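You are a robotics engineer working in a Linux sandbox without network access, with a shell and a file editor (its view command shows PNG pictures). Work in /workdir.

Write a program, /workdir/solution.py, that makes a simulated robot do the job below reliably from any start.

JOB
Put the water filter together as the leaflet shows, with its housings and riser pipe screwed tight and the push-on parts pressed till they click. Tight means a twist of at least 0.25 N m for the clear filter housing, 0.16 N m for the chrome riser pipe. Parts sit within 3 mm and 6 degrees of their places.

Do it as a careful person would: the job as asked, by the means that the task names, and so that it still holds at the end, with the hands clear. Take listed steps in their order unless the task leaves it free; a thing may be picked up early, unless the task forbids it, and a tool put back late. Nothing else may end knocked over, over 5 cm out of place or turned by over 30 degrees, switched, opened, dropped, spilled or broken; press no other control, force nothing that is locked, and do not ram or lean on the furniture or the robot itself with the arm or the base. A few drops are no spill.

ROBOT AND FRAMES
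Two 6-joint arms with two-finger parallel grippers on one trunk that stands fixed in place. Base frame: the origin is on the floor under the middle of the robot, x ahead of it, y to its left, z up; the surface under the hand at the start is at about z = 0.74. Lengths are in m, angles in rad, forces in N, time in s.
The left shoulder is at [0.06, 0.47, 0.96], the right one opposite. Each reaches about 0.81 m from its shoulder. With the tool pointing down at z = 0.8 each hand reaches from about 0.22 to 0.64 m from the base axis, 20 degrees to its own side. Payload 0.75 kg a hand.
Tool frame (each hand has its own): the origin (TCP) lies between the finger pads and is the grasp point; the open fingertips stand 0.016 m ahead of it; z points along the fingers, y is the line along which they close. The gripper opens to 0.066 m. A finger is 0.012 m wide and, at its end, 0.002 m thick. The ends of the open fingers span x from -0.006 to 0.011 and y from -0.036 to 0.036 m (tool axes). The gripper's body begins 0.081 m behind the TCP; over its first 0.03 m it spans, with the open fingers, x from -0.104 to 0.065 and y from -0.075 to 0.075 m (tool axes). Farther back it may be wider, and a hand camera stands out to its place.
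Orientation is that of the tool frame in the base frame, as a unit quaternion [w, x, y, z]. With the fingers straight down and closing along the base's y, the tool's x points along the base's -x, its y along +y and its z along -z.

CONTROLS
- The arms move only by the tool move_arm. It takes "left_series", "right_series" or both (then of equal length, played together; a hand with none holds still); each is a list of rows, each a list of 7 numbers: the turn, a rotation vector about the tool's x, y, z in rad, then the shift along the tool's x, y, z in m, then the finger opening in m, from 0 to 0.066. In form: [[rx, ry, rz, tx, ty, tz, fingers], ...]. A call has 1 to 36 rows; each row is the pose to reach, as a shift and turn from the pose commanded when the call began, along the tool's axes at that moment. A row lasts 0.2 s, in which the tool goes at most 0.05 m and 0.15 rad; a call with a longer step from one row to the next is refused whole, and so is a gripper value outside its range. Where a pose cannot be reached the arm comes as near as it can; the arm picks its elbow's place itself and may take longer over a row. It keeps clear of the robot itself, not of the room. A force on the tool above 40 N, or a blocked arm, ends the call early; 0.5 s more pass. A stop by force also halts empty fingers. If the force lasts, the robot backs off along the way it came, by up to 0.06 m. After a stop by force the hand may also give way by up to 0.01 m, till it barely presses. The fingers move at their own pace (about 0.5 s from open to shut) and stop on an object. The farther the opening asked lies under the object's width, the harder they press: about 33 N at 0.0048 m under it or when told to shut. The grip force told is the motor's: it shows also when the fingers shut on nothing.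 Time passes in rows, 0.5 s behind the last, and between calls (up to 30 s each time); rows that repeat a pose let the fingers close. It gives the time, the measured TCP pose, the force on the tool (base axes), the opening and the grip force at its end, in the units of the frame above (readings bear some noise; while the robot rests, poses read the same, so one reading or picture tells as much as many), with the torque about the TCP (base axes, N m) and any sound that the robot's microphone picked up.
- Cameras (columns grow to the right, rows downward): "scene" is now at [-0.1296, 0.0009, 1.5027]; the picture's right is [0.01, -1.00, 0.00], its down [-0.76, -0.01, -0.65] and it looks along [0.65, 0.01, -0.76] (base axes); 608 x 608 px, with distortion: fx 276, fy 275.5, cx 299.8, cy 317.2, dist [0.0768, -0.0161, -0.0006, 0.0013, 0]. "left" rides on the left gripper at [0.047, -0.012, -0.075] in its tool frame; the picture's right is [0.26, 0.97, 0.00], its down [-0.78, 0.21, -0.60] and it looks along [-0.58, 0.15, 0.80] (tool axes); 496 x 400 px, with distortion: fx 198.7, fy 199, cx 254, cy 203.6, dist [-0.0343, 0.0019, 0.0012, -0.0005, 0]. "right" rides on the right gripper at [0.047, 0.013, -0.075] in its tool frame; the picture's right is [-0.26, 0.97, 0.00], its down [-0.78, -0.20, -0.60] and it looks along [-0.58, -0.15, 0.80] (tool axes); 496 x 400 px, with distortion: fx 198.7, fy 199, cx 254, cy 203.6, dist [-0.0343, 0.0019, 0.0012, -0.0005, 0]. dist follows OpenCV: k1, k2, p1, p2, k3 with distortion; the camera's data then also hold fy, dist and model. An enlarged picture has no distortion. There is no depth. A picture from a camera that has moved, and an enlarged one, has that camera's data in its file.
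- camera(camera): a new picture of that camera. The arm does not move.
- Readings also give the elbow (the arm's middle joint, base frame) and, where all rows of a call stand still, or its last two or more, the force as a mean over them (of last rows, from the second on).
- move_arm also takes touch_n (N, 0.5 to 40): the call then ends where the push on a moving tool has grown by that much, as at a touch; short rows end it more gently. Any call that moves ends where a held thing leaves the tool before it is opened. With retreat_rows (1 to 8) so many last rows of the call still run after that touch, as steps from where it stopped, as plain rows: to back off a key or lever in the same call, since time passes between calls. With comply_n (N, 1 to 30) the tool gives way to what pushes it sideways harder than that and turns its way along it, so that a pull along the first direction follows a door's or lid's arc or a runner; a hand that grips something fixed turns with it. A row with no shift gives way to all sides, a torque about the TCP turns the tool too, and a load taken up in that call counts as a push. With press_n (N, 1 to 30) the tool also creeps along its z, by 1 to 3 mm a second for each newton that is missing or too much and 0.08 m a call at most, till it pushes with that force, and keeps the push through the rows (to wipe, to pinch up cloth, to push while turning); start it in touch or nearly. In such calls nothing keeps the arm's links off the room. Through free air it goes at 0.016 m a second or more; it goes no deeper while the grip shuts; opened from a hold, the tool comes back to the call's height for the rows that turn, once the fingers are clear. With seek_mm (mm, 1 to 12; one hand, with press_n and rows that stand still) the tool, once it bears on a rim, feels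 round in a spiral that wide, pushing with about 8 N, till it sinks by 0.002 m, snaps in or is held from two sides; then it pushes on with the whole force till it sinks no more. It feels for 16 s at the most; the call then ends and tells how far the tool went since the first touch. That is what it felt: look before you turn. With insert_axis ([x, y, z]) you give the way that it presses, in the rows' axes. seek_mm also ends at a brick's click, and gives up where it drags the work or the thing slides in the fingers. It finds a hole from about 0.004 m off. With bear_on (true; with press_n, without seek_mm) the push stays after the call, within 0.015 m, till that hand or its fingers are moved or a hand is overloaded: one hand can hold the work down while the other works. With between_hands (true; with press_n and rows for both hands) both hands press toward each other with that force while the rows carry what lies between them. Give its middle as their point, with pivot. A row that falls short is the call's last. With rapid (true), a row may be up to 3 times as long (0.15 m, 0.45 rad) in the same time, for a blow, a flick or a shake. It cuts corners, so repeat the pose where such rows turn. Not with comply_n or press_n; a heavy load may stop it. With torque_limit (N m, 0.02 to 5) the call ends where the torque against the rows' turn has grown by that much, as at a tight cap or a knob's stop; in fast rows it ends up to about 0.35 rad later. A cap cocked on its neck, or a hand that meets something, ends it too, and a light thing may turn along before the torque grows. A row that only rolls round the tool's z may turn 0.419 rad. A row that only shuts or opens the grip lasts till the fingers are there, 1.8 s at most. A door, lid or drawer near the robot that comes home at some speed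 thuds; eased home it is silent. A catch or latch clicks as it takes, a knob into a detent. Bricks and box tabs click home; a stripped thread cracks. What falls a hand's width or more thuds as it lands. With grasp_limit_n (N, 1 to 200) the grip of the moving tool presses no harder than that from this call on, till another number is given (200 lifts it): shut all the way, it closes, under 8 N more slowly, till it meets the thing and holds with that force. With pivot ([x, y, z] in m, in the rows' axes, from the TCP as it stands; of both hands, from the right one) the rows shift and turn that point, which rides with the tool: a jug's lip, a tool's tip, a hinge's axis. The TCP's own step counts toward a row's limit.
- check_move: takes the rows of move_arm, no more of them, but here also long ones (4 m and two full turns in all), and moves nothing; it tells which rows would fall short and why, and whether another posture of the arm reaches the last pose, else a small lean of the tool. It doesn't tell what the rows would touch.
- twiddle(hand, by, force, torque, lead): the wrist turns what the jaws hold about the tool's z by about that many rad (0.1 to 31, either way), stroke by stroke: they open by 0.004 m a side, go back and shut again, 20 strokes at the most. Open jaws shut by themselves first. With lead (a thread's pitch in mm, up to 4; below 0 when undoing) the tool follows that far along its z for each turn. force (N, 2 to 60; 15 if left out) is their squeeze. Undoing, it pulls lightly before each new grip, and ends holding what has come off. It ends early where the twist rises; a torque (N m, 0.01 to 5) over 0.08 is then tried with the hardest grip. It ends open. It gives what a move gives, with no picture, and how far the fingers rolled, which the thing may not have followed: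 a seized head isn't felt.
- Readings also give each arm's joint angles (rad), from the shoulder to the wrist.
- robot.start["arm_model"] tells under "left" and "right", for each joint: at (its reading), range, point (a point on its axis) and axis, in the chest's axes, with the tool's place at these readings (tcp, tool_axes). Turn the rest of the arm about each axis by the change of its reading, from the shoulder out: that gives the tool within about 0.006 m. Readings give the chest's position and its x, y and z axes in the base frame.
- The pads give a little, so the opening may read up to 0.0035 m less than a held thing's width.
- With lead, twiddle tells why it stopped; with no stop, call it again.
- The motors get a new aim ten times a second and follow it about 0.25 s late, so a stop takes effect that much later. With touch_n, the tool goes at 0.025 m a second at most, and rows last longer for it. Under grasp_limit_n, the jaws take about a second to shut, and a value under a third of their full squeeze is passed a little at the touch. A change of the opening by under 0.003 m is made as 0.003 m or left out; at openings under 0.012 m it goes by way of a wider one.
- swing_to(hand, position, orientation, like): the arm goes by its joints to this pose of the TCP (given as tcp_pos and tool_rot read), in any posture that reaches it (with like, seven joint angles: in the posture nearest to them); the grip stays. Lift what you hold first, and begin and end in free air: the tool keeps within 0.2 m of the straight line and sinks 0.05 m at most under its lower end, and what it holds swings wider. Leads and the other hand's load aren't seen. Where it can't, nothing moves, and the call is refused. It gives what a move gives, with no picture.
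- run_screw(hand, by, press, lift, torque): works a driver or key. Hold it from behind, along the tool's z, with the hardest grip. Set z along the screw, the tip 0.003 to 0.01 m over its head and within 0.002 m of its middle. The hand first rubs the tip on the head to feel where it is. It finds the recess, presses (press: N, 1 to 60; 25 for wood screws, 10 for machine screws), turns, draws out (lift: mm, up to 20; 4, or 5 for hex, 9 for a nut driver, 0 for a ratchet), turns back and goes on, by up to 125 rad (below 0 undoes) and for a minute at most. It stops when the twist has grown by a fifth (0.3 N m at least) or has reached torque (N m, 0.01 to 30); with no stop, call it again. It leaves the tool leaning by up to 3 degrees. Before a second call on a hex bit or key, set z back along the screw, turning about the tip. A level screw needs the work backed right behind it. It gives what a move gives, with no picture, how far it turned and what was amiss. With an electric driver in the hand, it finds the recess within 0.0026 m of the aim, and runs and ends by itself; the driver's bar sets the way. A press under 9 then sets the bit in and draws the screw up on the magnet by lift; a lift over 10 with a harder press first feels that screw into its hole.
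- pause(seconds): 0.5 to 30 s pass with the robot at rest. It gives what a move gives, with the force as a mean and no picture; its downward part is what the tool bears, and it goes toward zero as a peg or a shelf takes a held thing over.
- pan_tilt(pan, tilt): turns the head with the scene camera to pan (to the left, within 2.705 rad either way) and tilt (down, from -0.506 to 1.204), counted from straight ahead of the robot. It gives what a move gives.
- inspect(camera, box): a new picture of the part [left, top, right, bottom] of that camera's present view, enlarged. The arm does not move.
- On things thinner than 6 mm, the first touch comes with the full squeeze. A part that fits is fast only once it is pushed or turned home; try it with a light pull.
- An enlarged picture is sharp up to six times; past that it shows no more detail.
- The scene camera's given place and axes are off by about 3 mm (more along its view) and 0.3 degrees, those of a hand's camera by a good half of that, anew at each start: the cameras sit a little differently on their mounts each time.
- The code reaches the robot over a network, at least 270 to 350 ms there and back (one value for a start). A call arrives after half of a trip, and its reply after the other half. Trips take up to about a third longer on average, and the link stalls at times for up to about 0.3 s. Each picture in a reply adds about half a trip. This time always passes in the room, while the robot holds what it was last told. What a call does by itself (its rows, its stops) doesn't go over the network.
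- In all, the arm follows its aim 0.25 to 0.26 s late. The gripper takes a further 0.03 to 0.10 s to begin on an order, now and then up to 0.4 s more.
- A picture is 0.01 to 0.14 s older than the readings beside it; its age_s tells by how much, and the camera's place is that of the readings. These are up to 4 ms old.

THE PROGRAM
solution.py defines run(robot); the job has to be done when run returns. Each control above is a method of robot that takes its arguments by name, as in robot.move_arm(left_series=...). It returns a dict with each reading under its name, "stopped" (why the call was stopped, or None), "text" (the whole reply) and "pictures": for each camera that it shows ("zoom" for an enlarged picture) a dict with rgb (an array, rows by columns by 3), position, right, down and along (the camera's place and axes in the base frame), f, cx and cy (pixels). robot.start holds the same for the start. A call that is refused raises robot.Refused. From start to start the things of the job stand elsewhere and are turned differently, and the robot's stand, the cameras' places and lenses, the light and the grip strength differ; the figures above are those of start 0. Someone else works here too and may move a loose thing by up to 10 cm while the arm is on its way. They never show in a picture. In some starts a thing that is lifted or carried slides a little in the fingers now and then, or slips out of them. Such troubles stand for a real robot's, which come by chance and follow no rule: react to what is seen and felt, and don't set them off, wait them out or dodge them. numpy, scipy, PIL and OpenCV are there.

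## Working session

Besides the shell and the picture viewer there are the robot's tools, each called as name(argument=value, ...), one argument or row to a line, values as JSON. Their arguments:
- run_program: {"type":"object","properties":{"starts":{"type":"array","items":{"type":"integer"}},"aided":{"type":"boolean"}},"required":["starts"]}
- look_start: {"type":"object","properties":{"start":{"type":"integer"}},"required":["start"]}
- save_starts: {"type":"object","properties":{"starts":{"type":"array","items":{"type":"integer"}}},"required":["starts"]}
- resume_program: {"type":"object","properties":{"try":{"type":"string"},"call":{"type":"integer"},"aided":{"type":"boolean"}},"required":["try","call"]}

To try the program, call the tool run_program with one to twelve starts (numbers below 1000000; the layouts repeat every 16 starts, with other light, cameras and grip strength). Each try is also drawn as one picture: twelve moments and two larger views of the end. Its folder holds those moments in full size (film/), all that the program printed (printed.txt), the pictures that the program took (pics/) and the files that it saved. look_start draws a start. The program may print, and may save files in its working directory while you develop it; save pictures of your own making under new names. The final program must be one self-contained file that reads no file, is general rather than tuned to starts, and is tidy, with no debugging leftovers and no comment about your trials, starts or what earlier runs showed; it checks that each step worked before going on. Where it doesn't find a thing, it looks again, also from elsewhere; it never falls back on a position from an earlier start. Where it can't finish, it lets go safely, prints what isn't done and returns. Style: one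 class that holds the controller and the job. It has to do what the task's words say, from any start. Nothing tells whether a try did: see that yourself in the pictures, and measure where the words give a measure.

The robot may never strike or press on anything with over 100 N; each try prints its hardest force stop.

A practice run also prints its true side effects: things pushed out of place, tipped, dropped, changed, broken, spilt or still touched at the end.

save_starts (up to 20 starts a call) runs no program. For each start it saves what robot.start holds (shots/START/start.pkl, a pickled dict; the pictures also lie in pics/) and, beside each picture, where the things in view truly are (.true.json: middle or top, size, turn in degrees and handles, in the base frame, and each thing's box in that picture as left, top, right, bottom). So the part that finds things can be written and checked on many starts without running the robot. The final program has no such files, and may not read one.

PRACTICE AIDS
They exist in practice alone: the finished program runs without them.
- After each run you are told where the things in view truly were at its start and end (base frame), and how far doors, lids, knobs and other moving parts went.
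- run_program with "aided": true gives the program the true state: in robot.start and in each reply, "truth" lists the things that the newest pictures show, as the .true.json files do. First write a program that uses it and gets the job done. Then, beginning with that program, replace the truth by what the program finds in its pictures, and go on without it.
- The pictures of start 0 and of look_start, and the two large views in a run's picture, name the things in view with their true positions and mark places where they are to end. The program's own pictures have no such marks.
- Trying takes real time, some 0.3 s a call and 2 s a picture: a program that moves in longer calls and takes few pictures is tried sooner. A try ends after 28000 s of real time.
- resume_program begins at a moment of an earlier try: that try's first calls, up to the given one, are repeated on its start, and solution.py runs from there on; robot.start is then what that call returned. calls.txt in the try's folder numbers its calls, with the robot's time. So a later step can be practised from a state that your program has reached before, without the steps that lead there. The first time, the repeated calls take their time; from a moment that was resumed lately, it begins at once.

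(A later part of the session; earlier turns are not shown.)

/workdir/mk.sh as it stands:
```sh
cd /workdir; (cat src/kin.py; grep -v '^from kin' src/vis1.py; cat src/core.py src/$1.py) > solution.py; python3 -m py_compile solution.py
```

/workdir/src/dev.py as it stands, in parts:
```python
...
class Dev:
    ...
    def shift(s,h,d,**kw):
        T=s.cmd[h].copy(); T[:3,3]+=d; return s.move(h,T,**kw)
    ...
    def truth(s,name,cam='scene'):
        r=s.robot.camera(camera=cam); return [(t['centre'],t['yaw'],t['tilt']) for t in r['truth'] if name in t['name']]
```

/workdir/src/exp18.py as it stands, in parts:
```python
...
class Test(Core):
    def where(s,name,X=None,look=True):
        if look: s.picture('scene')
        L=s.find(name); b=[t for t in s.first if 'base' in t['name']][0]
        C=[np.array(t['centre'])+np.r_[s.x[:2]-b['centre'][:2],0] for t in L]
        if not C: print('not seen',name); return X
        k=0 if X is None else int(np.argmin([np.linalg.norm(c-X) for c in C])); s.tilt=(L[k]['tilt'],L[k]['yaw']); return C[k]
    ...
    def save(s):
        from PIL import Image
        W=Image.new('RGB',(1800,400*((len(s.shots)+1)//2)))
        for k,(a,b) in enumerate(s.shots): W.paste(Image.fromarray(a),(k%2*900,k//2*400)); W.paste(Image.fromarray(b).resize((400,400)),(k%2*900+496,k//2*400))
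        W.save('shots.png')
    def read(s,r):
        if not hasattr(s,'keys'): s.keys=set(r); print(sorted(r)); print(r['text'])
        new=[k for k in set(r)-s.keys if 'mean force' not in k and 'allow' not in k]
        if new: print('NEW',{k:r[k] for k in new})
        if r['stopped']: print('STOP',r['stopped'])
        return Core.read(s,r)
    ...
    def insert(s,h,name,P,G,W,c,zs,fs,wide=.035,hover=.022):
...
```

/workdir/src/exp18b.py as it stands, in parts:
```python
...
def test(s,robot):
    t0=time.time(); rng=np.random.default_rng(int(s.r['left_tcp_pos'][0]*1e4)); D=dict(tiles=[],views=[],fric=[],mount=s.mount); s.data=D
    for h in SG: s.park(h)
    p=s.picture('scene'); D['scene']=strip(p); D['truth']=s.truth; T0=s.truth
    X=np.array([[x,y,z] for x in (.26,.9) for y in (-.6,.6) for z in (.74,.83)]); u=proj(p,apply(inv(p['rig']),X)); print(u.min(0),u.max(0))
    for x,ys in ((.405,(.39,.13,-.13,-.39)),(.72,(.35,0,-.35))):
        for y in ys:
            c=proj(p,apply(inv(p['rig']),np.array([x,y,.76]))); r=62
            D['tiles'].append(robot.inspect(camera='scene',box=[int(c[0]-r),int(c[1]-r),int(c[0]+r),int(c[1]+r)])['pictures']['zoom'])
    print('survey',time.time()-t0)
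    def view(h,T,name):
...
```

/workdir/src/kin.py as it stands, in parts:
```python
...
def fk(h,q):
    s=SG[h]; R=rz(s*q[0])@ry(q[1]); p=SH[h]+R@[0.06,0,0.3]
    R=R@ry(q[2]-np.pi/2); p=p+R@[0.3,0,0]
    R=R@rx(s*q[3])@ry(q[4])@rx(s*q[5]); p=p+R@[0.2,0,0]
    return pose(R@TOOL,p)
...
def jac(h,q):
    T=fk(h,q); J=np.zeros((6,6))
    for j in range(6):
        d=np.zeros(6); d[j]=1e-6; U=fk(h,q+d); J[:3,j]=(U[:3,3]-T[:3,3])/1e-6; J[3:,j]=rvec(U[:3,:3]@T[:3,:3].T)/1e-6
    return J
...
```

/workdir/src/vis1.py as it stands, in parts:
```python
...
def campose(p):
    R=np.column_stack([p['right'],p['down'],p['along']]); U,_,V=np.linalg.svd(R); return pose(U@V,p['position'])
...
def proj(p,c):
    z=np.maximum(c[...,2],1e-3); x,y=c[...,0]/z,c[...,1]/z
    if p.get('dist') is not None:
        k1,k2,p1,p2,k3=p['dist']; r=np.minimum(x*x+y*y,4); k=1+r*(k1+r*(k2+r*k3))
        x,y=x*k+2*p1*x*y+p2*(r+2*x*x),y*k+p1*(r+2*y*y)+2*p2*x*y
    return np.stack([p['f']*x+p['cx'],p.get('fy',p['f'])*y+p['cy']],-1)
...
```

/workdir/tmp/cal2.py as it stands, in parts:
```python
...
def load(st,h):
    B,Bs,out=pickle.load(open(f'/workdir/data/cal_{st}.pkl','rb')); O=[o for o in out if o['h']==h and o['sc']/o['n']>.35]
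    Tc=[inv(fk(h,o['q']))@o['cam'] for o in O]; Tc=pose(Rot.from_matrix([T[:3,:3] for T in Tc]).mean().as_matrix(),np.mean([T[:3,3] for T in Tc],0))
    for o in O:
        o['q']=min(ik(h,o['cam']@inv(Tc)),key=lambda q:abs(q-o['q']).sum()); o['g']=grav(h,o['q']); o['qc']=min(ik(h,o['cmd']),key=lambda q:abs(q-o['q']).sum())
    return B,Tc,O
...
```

```bash
cd /workdir && cat src/exp15b.py src/exp16b.py | cut -c1-330; cat tmp/ba2.py | head -40 | cut -c1-220; python3 - <<'E'
import pickle
L,T=pickle.load(open('data/exp5.pkl','rb'))
for l in L: print(l[0],l[1],l[3]['rgb'].shape,l[4]['rgb'].shape,round(l[4]['f']))
print([(t['name'],t['size']) for t in T])
E
```

```text
def test(s,robot):
        s.begin(); h='right'
        S=apply(s.base(),np.array([.138,0,.03])); s.look('left',S+.05*Z,-1.1,.9,.25)
        P=s.lying(s.where('riser'),54,96,.044); s.insert(h,'riser',P,s.grasp(.05,.8,np.pi,.008),pose(rz(s.head(h,S)+.45),S),[0,0,.044],(.012,.005),())
        hd=s.head(h,S); V=lambda a,z: pose(tool(hd,0,a),S+z*Z-tool(hd,0,a)@[.003,0,0])
        s.swing(h,V(-2.6,.15)); s.move(h,V(-2.6,.065),op=.03)
        for k in range(6):
            s.grip(h,.03); a0=s.q[h][5]
            if k: s.follow(h,[V(a,.065) for a in np.linspace(2.6,-2.6,17)[1:]],rapid=True)
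            s.settle(h,V(-2.6,.065),.001,2); s.grip(h,0)
            s.follow(h,[V(-2.6+5.2*j/20,.065-.0012*j/20) for j in range(1,21)],learn=False,rapid=True,torque_limit=.1); r=s.r; s.show(h,'stroke%d'%k); s.picture('left'); s.rel('riser',S+.044*Z)
            if r['stopped']: break
        s.grip(h,.04); s.move(h,at(z=.08)@s.tcp(h)); T=pose(rz(hd+.5),S)@s.grasp(.009,.75,0,.006); s.swing(h,at(z=.05)@T@at(z=-.06)); s.move(h,T@at(z=-.03)); s.move(h,T); s.settle(h,T); s.grip(h,0); s.show(h,'nut',T)
        for tau in (.1,.2,.3,.3,.3,.4,.4,.5,0):
            U=s.tcp(h); a=np.arctan2(*U[[1,0],1])-np.arctan2(*T[[1,0],1]); s.twist(h,pose(rz(a),S)@at(*-S)@T,tau); s.show(h,'tau%.1f'%tau,T); s.picture('left'); s.rel('riser',S+.044*Z)
        s.grip(h,.04); s.move(h,T@at(z=-.04))
        s.grip(h,.03); s.move(h,at(z=.08)@s.tcp(h)); s.both('riser3',S+.05*Z); s.rel('riser',S+.044*Z,'end')
        B=s.base(); P=s.lying(np.zeros(3),-127,90,0); ax=P[:3,2]; arm=np.array([np.cos(np.radians(-37)),np.sin(np.radians(-37)),-.12]); arm=unit(arm-ax*(arm@ax))
        R=np.column_stack([np.cross(-arm,ax),-arm,ax]); c=np.array([0,-.024,.0185]); P=pose(R,s.where('spout')-R@c)
        G=pose(rz(np.pi),[0,0,0])@s.grasp(.007,.8,np.pi,.006); print('tool z',(P@G)[:3,2]*100)
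        s.insert(h,'spout',P,G,B@at(.138,0,.03+.075),c,(.012,.008,.004),(5,10,15,20,25),.04)
        S=apply(B,np.array([.138,0,.131])); X=s.where('knob'); P=pose(rz(s.head(h,X)),X-.008*Z)
        s.insert(h,'knob',P,s.grasp(.010,.4,0,.008),pose(rz(s.head(h,S)),S),[0,0,.008],(.012,.008,.004),(5,10,15,20,25),.04)
        S=apply(B,np.array([-.136,0,.033])); s.look('left',S+.03*Z,-.8,.8,.2)
        P=s.lying(s.where('connector'),154,90,.0215); s.insert(h,'connector',P,s.grasp(.018,.8,np.pi,.008),pose(rz(s.head(h,S)+.15),S),[0,0,.0215],(.012,.008,.004),(5,10,15,20,25))
def test(s,robot):
        h='right'; s.grip(h,.03); s.sync(h); S=apply(s.base(),np.array([.138,0,.03])); hd=s.head(h,S); V=lambda a,z: pose(tool(hd,0,a),S+z*Z-tool(hd,0,a)@[.003,0,0])
        def tell(tag): r=s.r; t=s.tq(h); s.picture('left'); s.where('riser',None,False); print(tag,t,'op',r[h+'_opening'],'yaw',s.tilt[1])
        s.follow(h,[V(a,.065) for a in np.linspace(2.6,-2.6,17)[1:]],rapid=True); s.settle(h,V(-2.6,.065),.001,2); s.grip(h,0)
        s.follow(h,[V(a,.065) for a in np.linspace(-2.6,.9,17)[1:]],rapid=True); tell('run')
        for a in np.arange(1,2.3,.1): s.follow(h,[V(a-.05,.065),V(a,.065)],learn=False); tell('%.1f'%a)
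        for a in np.arange(2.1,1.6,-.1): s.follow(h,[V(a+.05,.065),V(a,.065)],learn=False); tell('back %.1f'%a)
        s.grip(h,.04); s.move(h,at(z=.08)@s.tcp(h)); N=lambda a: pose(rz(hd+.7-a),S)@s.grasp(.008,.75,0,.006); T=N(0); s.swing(h,at(z=.05)@T@at(z=-.06)); s.move(h,T@at(z=-.03)); s.move(h,T); s.settle(h,T); s.grip(h,0); s.show(h,'nut',T)
        for a in np.arange(.05,1.1,.05):
            s.follow(h,[N(a-.025),N(a)],learn=False); tell('nut %.2f'%a)
            if abs((near(h,s.cmd[h],s.q[h])-s.q[h])[5])>.06: break
        for a in np.arange(a-.05,a-.5,-.05): s.follow(h,[N(a+.025),N(a)],learn=False); tell('nut back %.2f'%a)
import sys; sys.path.insert(0,'/workdir/src')
from vis1 import *
import pickle,json,glob
from PIL import Image
from scipy.optimize import least_squares
np.set_printoptions(precision=2,suppress=True,linewidth=170)
G=dict(pitch=78,h=30,rin=17.5,zb=44,rout=21.3,zout=41,rsp=5,zsp=46,sx=-136,rso=10,rsh=4.5,zsh=41,zso=43,tx=138,rst=5,zst=40,rho=4,b=45)
CN={}
def base(g):
    g=type('G',(),g); at=lambda x:pose(np.eye(3),[x/1000,0,0]); Ls=[]
    def add(n,pr,cr,x): L=lathe(pr,cr,at(x),CN.get(n)); CN[n]=L['counts']; Ls.append(L)
    for k in (-1,0,1): add('b',[(0,g.h-1),(g.rout,g.h-1),(g.rout,g.h),(g.rout,g.zout),(19,g.zb),(g.rin,g.zb),(g.rin,g.h),(g.rsp,g.h),(g.rsp,g.zsp),(3,g.zsp+2),(0,g.zsp+2)],(5,8),k*g.pitch)
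    add('s',[(0,g.h),(g.rso,g.h),(g.rso,g.zso),(6.5,g.zso),(g.rsh,g.zsh),(g.rsh,g.h+1),(0,g.h+1)],(4,),g.sx)
    add('t',[(0,g.h),(g.rst,g.h),(g.rst,g.zst),(g.rst-2,g.zst+2),(0,g.zst+2)],(),g.tx)
    return dict(lathes=Ls,slab=np.array([158,g.b,g.h,g.rho])/1000)
def fmask(ps): return cv2.dilate((np.percentile([p['rgb'].max(2) for p in ps],90,axis=0)<90).astype(np.uint8),np.ones((9,9)))>0
if __name__=='__main__':
    sh=base(G); V=[]; sig=np.array([.05]*3+[.007]*3)
    Lg=pickle.load(open('/workdir/data/exp1.pkl','rb')); B=pose(rz(np.radians(-168)),[.436,.074,.74])
    cams=[r['pictures']['left'] for t,r,T in Lg if t=='cam']; mask=fmask(cams)
    import time;t0=time.time()
    for p in cams:
        p['mask']=mask; C,sc,n,_=locate(p,inv(campose(p))@B,sh,30,sig); V.append([p,C])
    print(time.time()-t0)
    for l in pickle.load(open('/workdir/data/exp5.pkl','rb'))[0][:3]:
        p=l[3]; p['mask']=mask; C=locate(p,inv(campose(p))@B,sh,30,sig)[0]; z=l[4]; z['mask']=cv2.dilate((cv2.blur(z['rgb'].max(2),(25,25))<22).astype(np.uint8),np.ones((41,41)))>0
        C,sc,n,_=refine(z,inv(campose(z))@campose(p)@C,sh,sig/10); V.append([z,C]); print('z',sc,n)
    for i in range(16):
        f=sorted(glob.glob(f'/workdir/data/ov{i}/pics/*_zoom.png'))[0]; p=json.load(open(f[:-3]+'json')); p['rgb']=np.array(Image.open(f))[...,:3]
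        t=json.load(open(f'/workdir/data/ov{i}/truth.json'))[0]; Bi=pose(rz(np.radians(t['yaw'])),[*t['centre'][:2],.74])
        if 1: C,sc,n,_=locate(p,inv(campose(p))@Bi,sh,30,np.array([.006]*3+[.004]*3)); V.append([p,C])
    names=list(G); g0=np.array(list(G.values()),float); g=g0.copy()
    for it in range(4):
        O=[]; sh=base(dict(zip(names,g)))
        for p,C in V:
            P,uv,n,ok,_=image_edges(p,C,sh); off,m=peaks(*profile(p,uv,n,5),2.5 if it<2 else 1.2); ok&=m>4
            O.append((ok,uv+off[:,None,None]*n,n))
        def pts(sh,eye): return np.concatenate([lathe_edges(L,eye)[0] for L in sh['lathes']]+[slab_edges(sh['slab'],eye)[0]])
        def rs(sh,j,D): p,C=V[j]; ok,q,n=O[j]; D=D@C; return ((proj(p,apply(D,pts(sh,inv(D)[:3,3])))-q)*n).sum(2).mean(1)[ok]
        r0=[rs(sh,j,np.eye(4)) for j in range(len(V))]; N=np.r_[0,np.cumsum([len(r) for r in r0])]; J=np.zeros((N[-1],len(g)+6*len(V)))
white filter base left (400, 496, 3) (394, 496, 3) 773
white filter base left (400, 496, 3) (394, 496, 3) 773
white filter base left (400, 496, 3) (394, 496, 3) 968
white sediment cartridge right (400, 496, 3) (394, 496, 3) 617
white sediment cartridge right (400, 496, 3) (394, 496, 3) 611
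clear filter housing left (400, 496, 3) (394, 496, 3) 509
clear filter housing left (400, 496, 3) (394, 496, 3) 511
clear filter housing left (400, 496, 3) (394, 496, 3) 509
clear filter housing left (400, 496, 3) (394, 496, 3) 512
chrome riser pipe right (400, 496, 3) (394, 496, 3) 617
chrome riser pipe right (400, 496, 3) (394, 496, 3) 612
chrome swivel spout right (400, 496, 3) (394, 496, 3) 617
chrome swivel spout right (400, 496, 3) (394, 496, 3) 612
blue tap knob right (400, 496, 3) (394, 496, 3) 617
blue tap knob right (400, 496, 3) (394, 496, 3) 612
orange hose connector right (400, 496, 3) (394, 496, 3) 617
orange hose connector right (400, 496, 3) (394, 496, 3) 608
[('white filter base', [0.316, 0.09, 0.048]), ('red seal ring', [0.053, 0.053, 0.004]), ('white sediment cartridge', [0.03, 0.03, 0.08]), ('red seal ring', [0.053, 0.053, 0.004]), ('black carbon cartridge', [0.03, 0.03, 0.08]), ('red seal ring', [0.053, 0.053, 0.004]), ('green mineral cartridge', [0.03, 0.03, 0.08]), ('clear filter housing', [0.054, 0.054, 0.091]), ('clear filter housing', [0.054, 0.054, 0.091]), ('clear filter housing', [0.054, 0.054, 0.091]), ('chrome riser pipe', [0.028, 0.028, 0.088]), ('chrome swivel spout', [0.024, 0.072, 0.037]), ('blue tap knob', [0.026, 0.026, 0.016]), ('orange hose connector', [0.018, 0.018, 0.043])]
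```

```bash
cd /workdir && python3 - <<'E'
import pickle
from PIL import Image
L,T=pickle.load(open('data/exp5.pkl','rb'))
W=Image.new('RGB',(496*4,394*3))
for k,i in enumerate([3,5,7,8,9,10,11,12,13,14,15,16]): W.paste(Image.fromarray(L[i][4]['rgb']),(k%4*496,k//4*394))
W.save('tmp/m.png')
E
```

```text
(no output)
```

View /workdir/tmp/m.png

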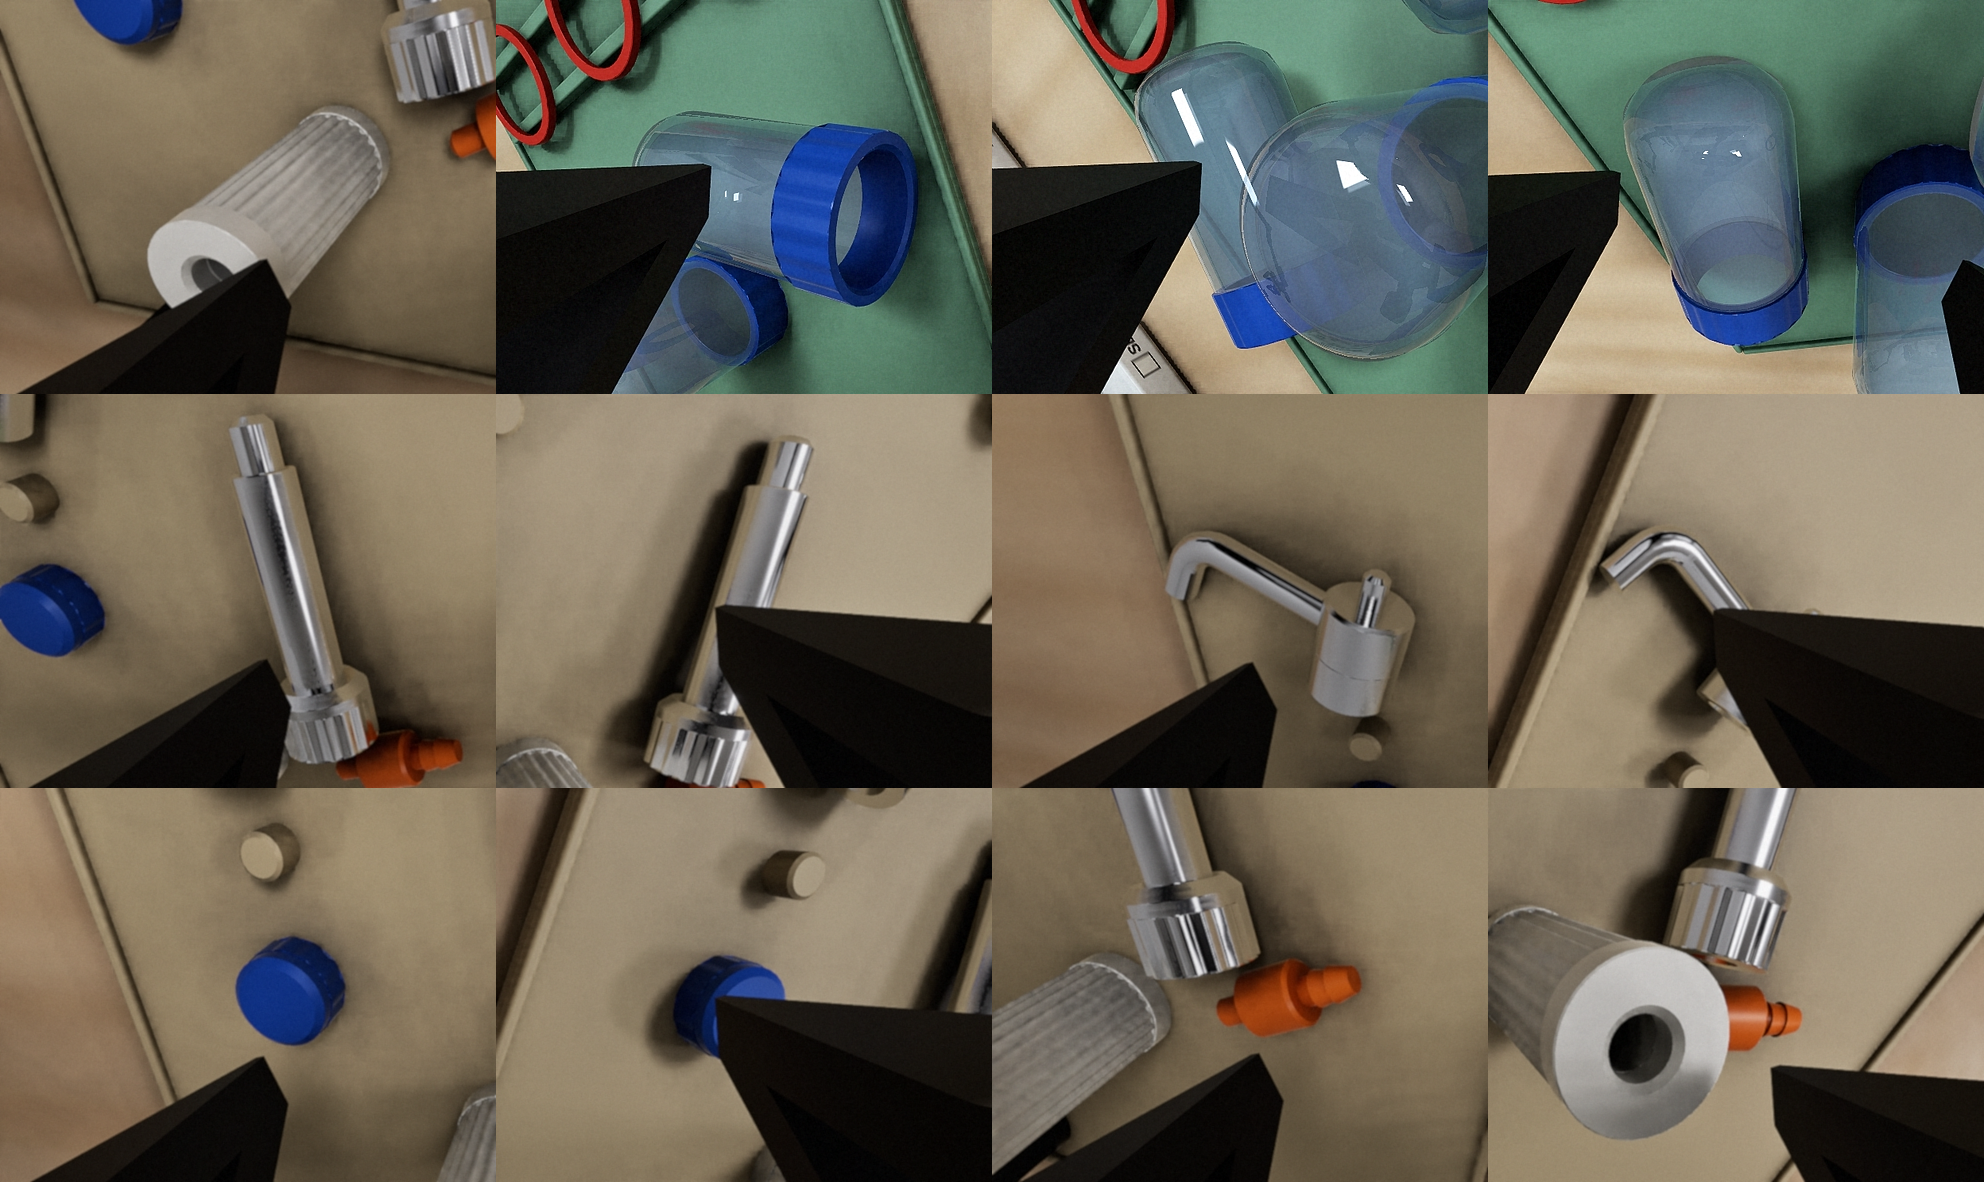

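```bash
cd /workdir && mkdir -p prog && cat > prog/a_geometry.py <<'E'
"""Assembles the water filter: rings, cartridges, housings, connector, riser, spout and knob.

Poses are 4 x 4 matrices in the robot's base frame. A part's own frame has its origin at the foot
of its axis and z up as it sits when fitted. The filter base has x from its socket to its stud.
"""
from functools import partial
from itertools import product
from types import SimpleNamespace

import cv2
import numpy as np
from scipy.ndimage import gaussian_filter1d
from scipy.spatial.transform import Rotation

PI = np.pi
UP = np.array([0, 0, 1.0])
TABLE = 0.74

# ---------------------------------------------------------------- poses


def spin(axis, angle):
    """Turn about the x (0), y (1) or z (2) axis, for any array of angles."""
    i, j = (axis + 1) % 3, (axis + 2) % 3
    T = np.zeros(np.shape(angle) + (4, 4)) + np.eye(4)
    T[..., i, i] = T[..., j, j] = np.cos(angle)
    T[..., j, i], T[..., i, j] = np.sin(angle), -np.sin(angle)
    return T


rx, ry, rz = (partial(spin, axis) for axis in range(3))


def at(x=0.0, y=0.0, z=0.0):
    T = np.zeros(np.broadcast(x, y, z).shape + (4, 4)) + np.eye(4)
    T[..., 0, 3], T[..., 1, 3], T[..., 2, 3] = x, y, z
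    return T


def pose(R, p):
    T = at(*p)
    T[:3, :3] = Rotation.from_matrix(R).as_matrix()
    return T


def nudge(x):
    """The pose for a rotation vector and a shift."""
    T = at(*x[3:6])
    T[:3, :3] = Rotation.from_rotvec(x[:3]).as_matrix()
    return T


def size_of(T):
    """The rotation vector and the shift of a pose."""
    return np.concatenate([Rotation.from_matrix(T[..., :3, :3]).as_rotvec(), T[..., :3, 3]], -1)


inv = np.linalg.inv


def apply(T, points):
    return points @ np.swapaxes(T[..., :3, :3], -1, -2) + (T[:3, 3] if T.ndim == 2 else T[..., None, :3, 3])


def norm(v):
    return np.linalg.norm(v, axis=-1)


def unit(v):
    return v / (norm(v)[..., None] + 1e-12)


def bearing(v):
    return np.arctan2(v[..., 1], v[..., 0])


def wrap(angle):
    return (angle + PI) % (2 * PI) - PI


def about(point, turn):
    """A turn, given in the base's axes, about a point."""
    return at(*point) @ turn @ at(*-point)


def grid(*axes):
    return np.stack(np.meshgrid(*axes, indexing="ij"), -1).reshape(-1, len(axes))


def aim(heading, lean, roll=0.0):
    """Tool leaning from straight down toward heading. With roll 0 its camera is underneath."""
    return rz(heading) @ ry(PI - lean) @ rz(roll)


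# ---------------------------------------------------------------- arms

HANDS = ("left", "right")
OTHER = {"left": "right", "right": "left"}
SIDE = {"left": -1, "right": 1}
SHOULDER = {"left": np.array([0.06, 0.47, 0.96]), "right": np.array([0.06, -0.47, 0.96])}
JOINT_LOW = np.array([-1.9, -1.75, 0.5, -2.95, 0.2, -2.97])
JOINT_HIGH = np.array([1.9, 1.19, 3.0, 2.95, 2.1, 2.97])
STIFFNESS = np.array([72, 255, 380, 100, 130, 10])
WIDE = 0.066


def links(hand, q):
    """Frames of the upper arm, the forearm, the wrist and the tool."""
    side = SIDE[hand]
    upper = at(*SHOULDER[hand]) @ rz(side * q[..., 0]) @ ry(q[..., 1])
    fore = upper @ at(0.06, 0, 0.3) @ ry(q[..., 2] - PI / 2)
    wrist = fore @ at(0.3) @ rx(side * q[..., 3]) @ ry(q[..., 4])
    return upper, fore, wrist, wrist @ rx(side * q[..., 5]) @ at(0.2) @ ry(PI / 2)


def forward(hand, q):
    return links(hand, q)[3]


def inverse(hand, T):
    """Joint angles with the elbow up and the wrist bent forward; NaN beyond the arm's length."""
    side = SIDE[hand]
    wrist = T[..., :3, 3] - 0.2 * T[..., :3, 2] - SHOULDER[hand]
    upper, fore, slant = np.hypot(0.06, 0.3), 0.3, np.arctan2(0.06, 0.3)
    span = np.where(norm(wrist) < upper + fore, np.maximum(norm(wrist), 0.05), np.nan)
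    shoulder = (np.arctan2(norm(wrist[..., :2]), wrist[..., 2]) - slant
                - np.arccos((upper ** 2 + span ** 2 - fore ** 2) / (2 * upper * span)))
    elbow = PI + slant - np.arccos((upper ** 2 + fore ** 2 - span ** 2) / (2 * upper * fore))
    M = ry(PI / 2 - shoulder - elbow) @ rz(-bearing(wrist)) @ T @ ry(-PI / 2)
    return np.stack([side * bearing(wrist), shoulder, elbow,
                     side * np.arctan2(M[..., 1, 0], -M[..., 2, 0]),
                     np.arccos(np.clip(M[..., 0, 0], -1, 1)),
                     side * np.arctan2(M[..., 0, 1], M[..., 0, 2])], -1)


def strain(q):
    """How awkward a posture is; infinite where the joints can't take it."""
    over = partial(np.maximum, 0)
    cost = (over(0.9 - q[..., 2]) * 4 + over(0.45 - q[..., 4]) * 5 + over(q[..., 4] - 1.8) * 3
            + over(abs(q[..., 3]) - 1.2) * 0.6 + over(abs(q[..., 5]) - 2.6) * 2 + over(q[..., 1] - 1.05) * 6)
    return np.where(((q > JOINT_LOW) & (q < JOINT_HIGH)).all(-1), cost, np.inf)


def joint_axes(hand, q):
    upper, fore, wrist, tool = links(hand, q)
    side = SIDE[hand]
    axes = [side * UP, upper[:3, 1], fore[:3, 1], side * fore[:3, 0], wrist[:3, 1], side * wrist[:3, 0]]
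    return np.array(axes), np.array([T[:3, 3] for T in (upper, upper, fore, wrist, wrist, wrist)]), tool


def jacobian(hand, q):
    """Turn and shift of the tool for each joint's turn."""
    axes, points, tool = joint_axes(hand, q)
    return np.vstack([axes.T, np.cross(axes, tool[:3, 3] - points).T])


def slack(hand, q):
    """By how much each joint's command has to lead it: against its load, and against friction."""
    axes, points, tool = joint_axes(hand, q)
    masses = [(0.8, points[1] + 0.75 * (points[2] - points[1]), 1),
              (0.75, points[2] + 0.62 * (points[3] - points[2]), 2),
              (0.85, apply(tool, np.array([-0.01, 0, -0.115])), 5)]
    load = sum((axes * np.cross(centre - points, -9.81 * mass * UP)).sum(1) * (np.arange(6) <= last)
               for mass, centre, last in masses)
    sag = np.array([0, 4.2, 0, 0, 0, 0]) - np.array([0, 3.15, 1.7, 12, 12, 12]) * load
    friction = np.array([1.7, 7.4, 5, 4, 4.8, 2.8]) + np.array([0, 0.85, 0.6, 0, 0, 0]) * abs(load)
    return sag / 1000, friction / 1000


# The gripper's body as boxes in the tool frame (mm): x from, x to, half width in y, z from, z to.
GRIPPER = np.array([[-39, 31, 24, -100, -56], [-27, 27, 77, -98, -70], [25, 63, 25, -92, -66],
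                    [-113, -35, 27, -132, -91], [-32, 32, 32, -215, -98]]) / 1000


def finger_section(z):
    """A finger's extent in x and its thickness at this place along the tool."""
    back = np.clip((0.016 - z) / 0.064, 0, 1)
    return -0.002 - 0.025 * back, 0.008 + 0.019 * back, np.minimum(0.002 + 0.0346 * back, 0.03)


def in_gripper(points, opening, margin):
    x, y, z = points[..., 0], abs(points[..., 1]), points[..., 2]
    low, high, thick = finger_section(z)
    hit = ((z < 0.016 + margin) & (z > -0.07) & (x > low - margin) & (x < high + margin)
           & (y > opening / 2 - margin) & (y < opening / 2 + thick + margin))
    for x0, x1, half, z0, z1 in GRIPPER + 2 * margin * np.array([-1, 1, 1, -1, 1]):
        hit |= (x > x0) & (x < x1) & (y < half) & (z > z0) & (z < z1)
    return hit


def finger_points(*openings):
    points = []
    for z in np.array([16, 11, 4, -4, -13, -24, -36, -48, -60]) / 1000:
        low, high, thick = finger_section(z)
        ys = np.r_[np.array(openings) / 2, max(openings) / 2 + thick * np.array([0.5, 1])]
        points.append(grid(np.linspace(low, high, 3), np.r_[ys, -ys], [z]))
    return np.concatenate(points)


def body_points():
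    points = []
    for x0, x1, half, z0, z1 in GRIPPER:
        low, high = np.array([x0, -half, z0]), np.array([x1, half, z1])
        box = grid(*[np.linspace(a, b, int((b - a) / 0.028) + 2) for a, b in zip(low, high)])
        points.append(box[(np.isclose(box, low) | np.isclose(box, high)).any(1)])
    return np.concatenate(points)


BODY = body_points()
FOREARM = grid(np.linspace(0.05, 0.33, 9), [-0.035, 0, 0.035], [-0.035, 0.035])
E
python3 - <<'E'
import json,numpy as np
for i in range(16):
    T=json.load(open(f'/workdir/data/ov{i}/truth.json'))
    print(i,[(t['name'][:5],t['size'],t['centre'][2]) for t in T if 'board' in t['name']],{t['name'].split()[-1] for t in T}-{'board','base','ring','cartridge','housing','pipe','spout','knob','connector'})
E
cat > tmp/t.py <<'E'
import sys; sys.path.insert(0,'src'); import kin
exec(open('prog/a_geometry.py').read())
q=np.array([.3,.4,1.5,.7,.9,-2.]); 
for h in HANDS:
    print(abs(forward(h,q)-kin.fk(h,q)).max(),abs(inverse(h,forward(h,q))-q).max(),abs(jacobian(h,q)-kin.jac(h,q)[[3,4,5,0,1,2]]).max(),slack(h,q)[0]*1e3)
print(abs(aim(.3,.4,.5)[:3,:3]-kin.tool(.3,.4,.5)).max(),BODY.shape,finger_points(.02,.04).shape)
E
python3 tmp/t.py
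```

```text
0 [] set()
1 [] set()
2 [] set()
3 [] set()
4 [] set()
5 [] set()
6 [('green', [0.24, 0.3, 0.015], 0.747)] set()
7 [('green', [0.24, 0.3, 0.015], 0.747)] set()
8 [] set()
9 [] set()
10 [('green', [0.24, 0.3, 0.015], 0.747)] set()
11 [('green', [0.24, 0.3, 0.015], 0.747)] set()
12 [] set()
13 [] set()
14 [('green', [0.24, 0.3, 0.015], 0.747)] set()
15 [] set()
5.551115123125783e-17 2.220446049250313e-16 2.554858673886433e-07 [  0.         -19.86797468  -6.67521759   4.87788433  -1.35289715
   0.43278463]
5.551115123125783e-17 2.220446049250313e-16 2.554858673886433e-07 [  0.         -19.86797468  -6.67521759   4.87788433  -1.35289715
   0.43278463]
5.551115123125783e-17 (208, 3) (216, 3)
```

```bash
cd /workdir && python3 - <<'E'
import json,glob,pickle
S=set()
for f in glob.glob('shots/*/pics/*.true.json'):
    T=json.load(open(f)); T=T if isinstance(T,list) else list(T.values())[0]
    for t in T:
        if isinstance(t,dict) and 'board' in t['name']: S.add((f.split('/')[1],t['name'][:5],tuple(t['size'])))
print(sorted(S))
for d in sorted(glob.glob('runs/027*')):
    D=pickle.load(open(d+'/data.pkl','rb')); print({(t['name'][:5],tuple(t['size']),tuple(t['centre']),t['yaw']) for v in D['views'] for t in v[2] if 'board' in t['name']})
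    print([round(float(t['rgb'].mean()),1) for t in D['tiles']],[t['f'] for t in D['tiles']], D['tiles'][0]['along'],D['scene']['along'])
E
```

```text
Traceback (most recent call last):
  File "<stdin>", line 5, in <module>
TypeError: 'float' object is not iterable
```

```bash
cd /workdir && python3 - <<'E'
import json,glob,pickle,re
S=set()
for f in glob.glob('shots/*/pics/*.true.json'):
    T=json.load(open(f)); T=[v for v in T.values() if isinstance(v,list) and v and isinstance(v[0],dict)][0] if isinstance(T,dict) and 'board' in str(T) else []
    for t in T:
        if 'board' in t['name']: S.add((t['name'][:5],tuple(t['size'])))
print(sorted(S))
for d in sorted(glob.glob('runs/027*')):
    D=pickle.load(open(d+'/data.pkl','rb')); print({(t['name'][:5],tuple(t['size']),tuple(t['centre']),t['yaw']) for v in D['views'] for t in v[2] if 'board' in t['name']})
    print([round(float(t['rgb'].mean()),1) for t in D['tiles']],[t['f'] for t in D['tiles']][:2], D['tiles'][0]['along'],D['scene']['along'])
E
```

```text
[('beige', (0.24, 0.3, 0.022)), ('green', (0.24, 0.3, 0.015))]
{('green', (0.24, 0.3, 0.015), (0.446, 0.353, 0.747), -79.0), ('beige', (0.24, 0.3, 0.022), (0.445, -0.275, 0.751), -90.0)}
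[116.5, 117.2, 112.7, 104.5, 137.3, 146.2, 125.8] [1184.2, 1184.2] [ 0.6561  0.0446 -0.7534] [ 0.6561  0.0445 -0.7534]
{('green', (0.24, 0.3, 0.015), (0.382, 0.31, 0.747), -97.0), ('beige', (0.24, 0.3, 0.022), (0.399, -0.324, 0.751), -91.0)}
[116.4, 122.6, 122.7, 105.4, 128.1, 143.5, 120.4] [1533.8, 1524.9] [ 0.5413 -0.0555 -0.839 ] [ 0.5413 -0.0555 -0.839 ]
{('green', (0.24, 0.3, 0.015), (0.488, 0.266, 0.747), -95.0), ('beige', (0.24, 0.3, 0.022), (0.495, -0.325, 0.751), -90.0)}
[127.3, 120.5, 122.0, 111.7, 138.0, 147.5, 128.3] [1409.8, 1399.0] [ 0.7555 -0.0539 -0.6529] [ 0.7555 -0.0539 -0.6529]
{('beige', (0.24, 0.3, 0.022), (0.555, -0.332, 0.751), -90.0), ('green', (0.24, 0.3, 0.015), (0.548, 0.273, 0.747), -102.0)}
[114.1, 106.3, 112.0, 102.2, 139.5, 140.6, 126.2] [1195.6, 1181.9] [ 0.787  -0.0708 -0.6129] [ 0.787  -0.0709 -0.6129]
```

```bash
cd /workdir && cat > tmp/mos.py <<'E'
import pickle,glob,sys
exec(open('prog/a_geometry.py').read())
sys.path.insert(0,'src'); from vis1 import proj,campose
from PIL import Image
W=Image.new('RGB',(1700,950))
for k,d in enumerate(sorted(glob.glob('runs/027*'))):
    D=pickle.load(open(d+'/data.pkl','rb')); p=D['scene']; C=campose(p)
    g=grid(.98-np.arange(950)*.0008,.68-np.arange(1700)*.0008,[TABLE]); c=apply(inv(C),g)
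    def warp(t):
        u=proj(t,c).reshape(950,1700,2).astype(np.float32); H,Wd=t['rgb'].shape[:2]
        return cv2.remap(t['rgb'],u,None,cv2.INTER_CUBIC).astype(np.float32),np.clip(np.minimum(u,[Wd-1,H-1]-u).min(2)-2,0,40)
    B,w=warp(p); acc=B*1e-3; tot=np.full(w.shape,1e-3)
    for t in D['tiles']:
        I,w=warp(t); r=B[w>0].mean(0)/I[w>0].mean(0); print(np.round(r,3),end=' '); acc+=I*w[...,None]**2; tot+=w**2
    print(); M=(acc/tot[...,None]).astype(np.uint8); M[tot<.01]//=2
    W.paste(Image.fromarray(M).resize((850,475),Image.LANCZOS),(k%2*850,k//2*475))
W.save('tmp/m.png')
E
python3 tmp/mos.py
```

```text
[1.152 1.178 1.211] [1.174 1.197 1.224] [1.177 1.196 1.221] [1.182 1.206 1.238] [1.176 1.202 1.232] [1.165 1.181 1.198] [1.174 1.192 1.211] 
[1.228 1.269 1.316] [1.277 1.32  1.364] [1.339 1.389 1.433] [1.389 1.444 1.499] [1.294 1.358 1.427] [1.286 1.308 1.326] [1.349 1.388 1.419] 
[1.125 1.151 1.184] [1.113 1.124 1.138] [1.14  1.159 1.18 ] [1.153 1.176 1.203] [1.125 1.151 1.178] [1.127 1.138 1.148] [1.144 1.163 1.179] 
[1.15  1.181 1.216] [1.101 1.114 1.129] [1.064 1.073 1.085] [1.067 1.075 1.085] [1.054 1.064 1.075] [1.058 1.064 1.069] [1.057 1.063 1.069] 
```

View /workdir/tmp/m.png

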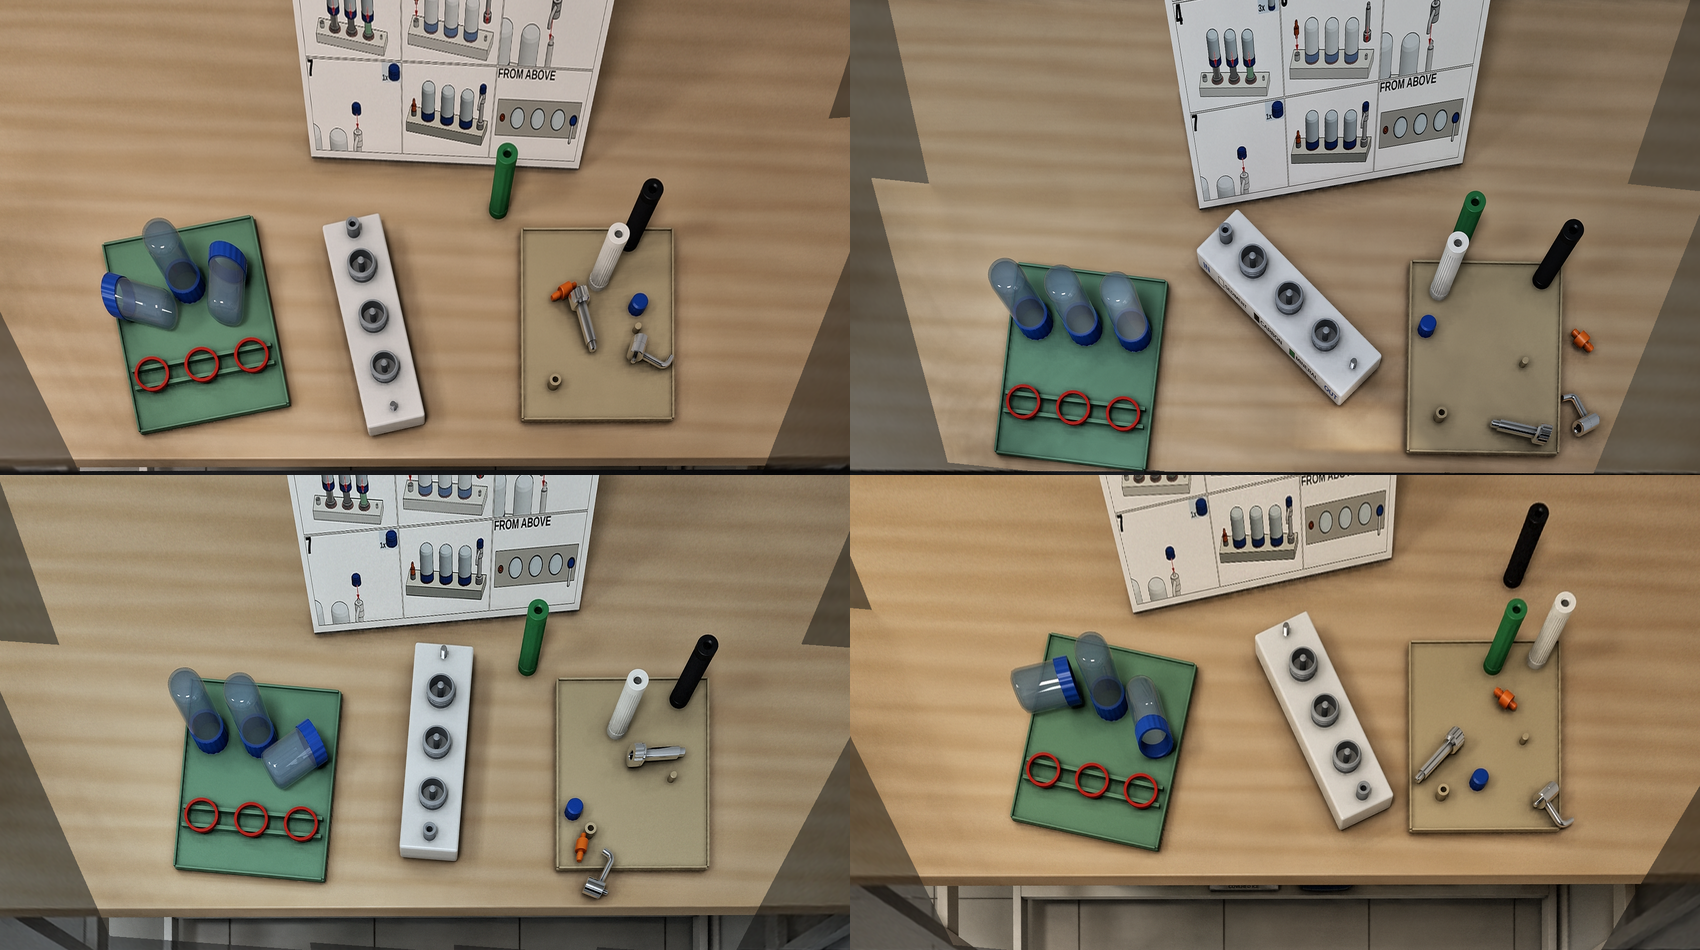

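```bash
cd /workdir && sed -i 's/    for h in SG: s.park(h)$/    for h in SG: s.sync(h); s.park(h)/' src/exp18b.py && cat src/t1.py src/exp18b.py > src/exp18.py && bash mk.sh exp18
```

```text
(no output)
```

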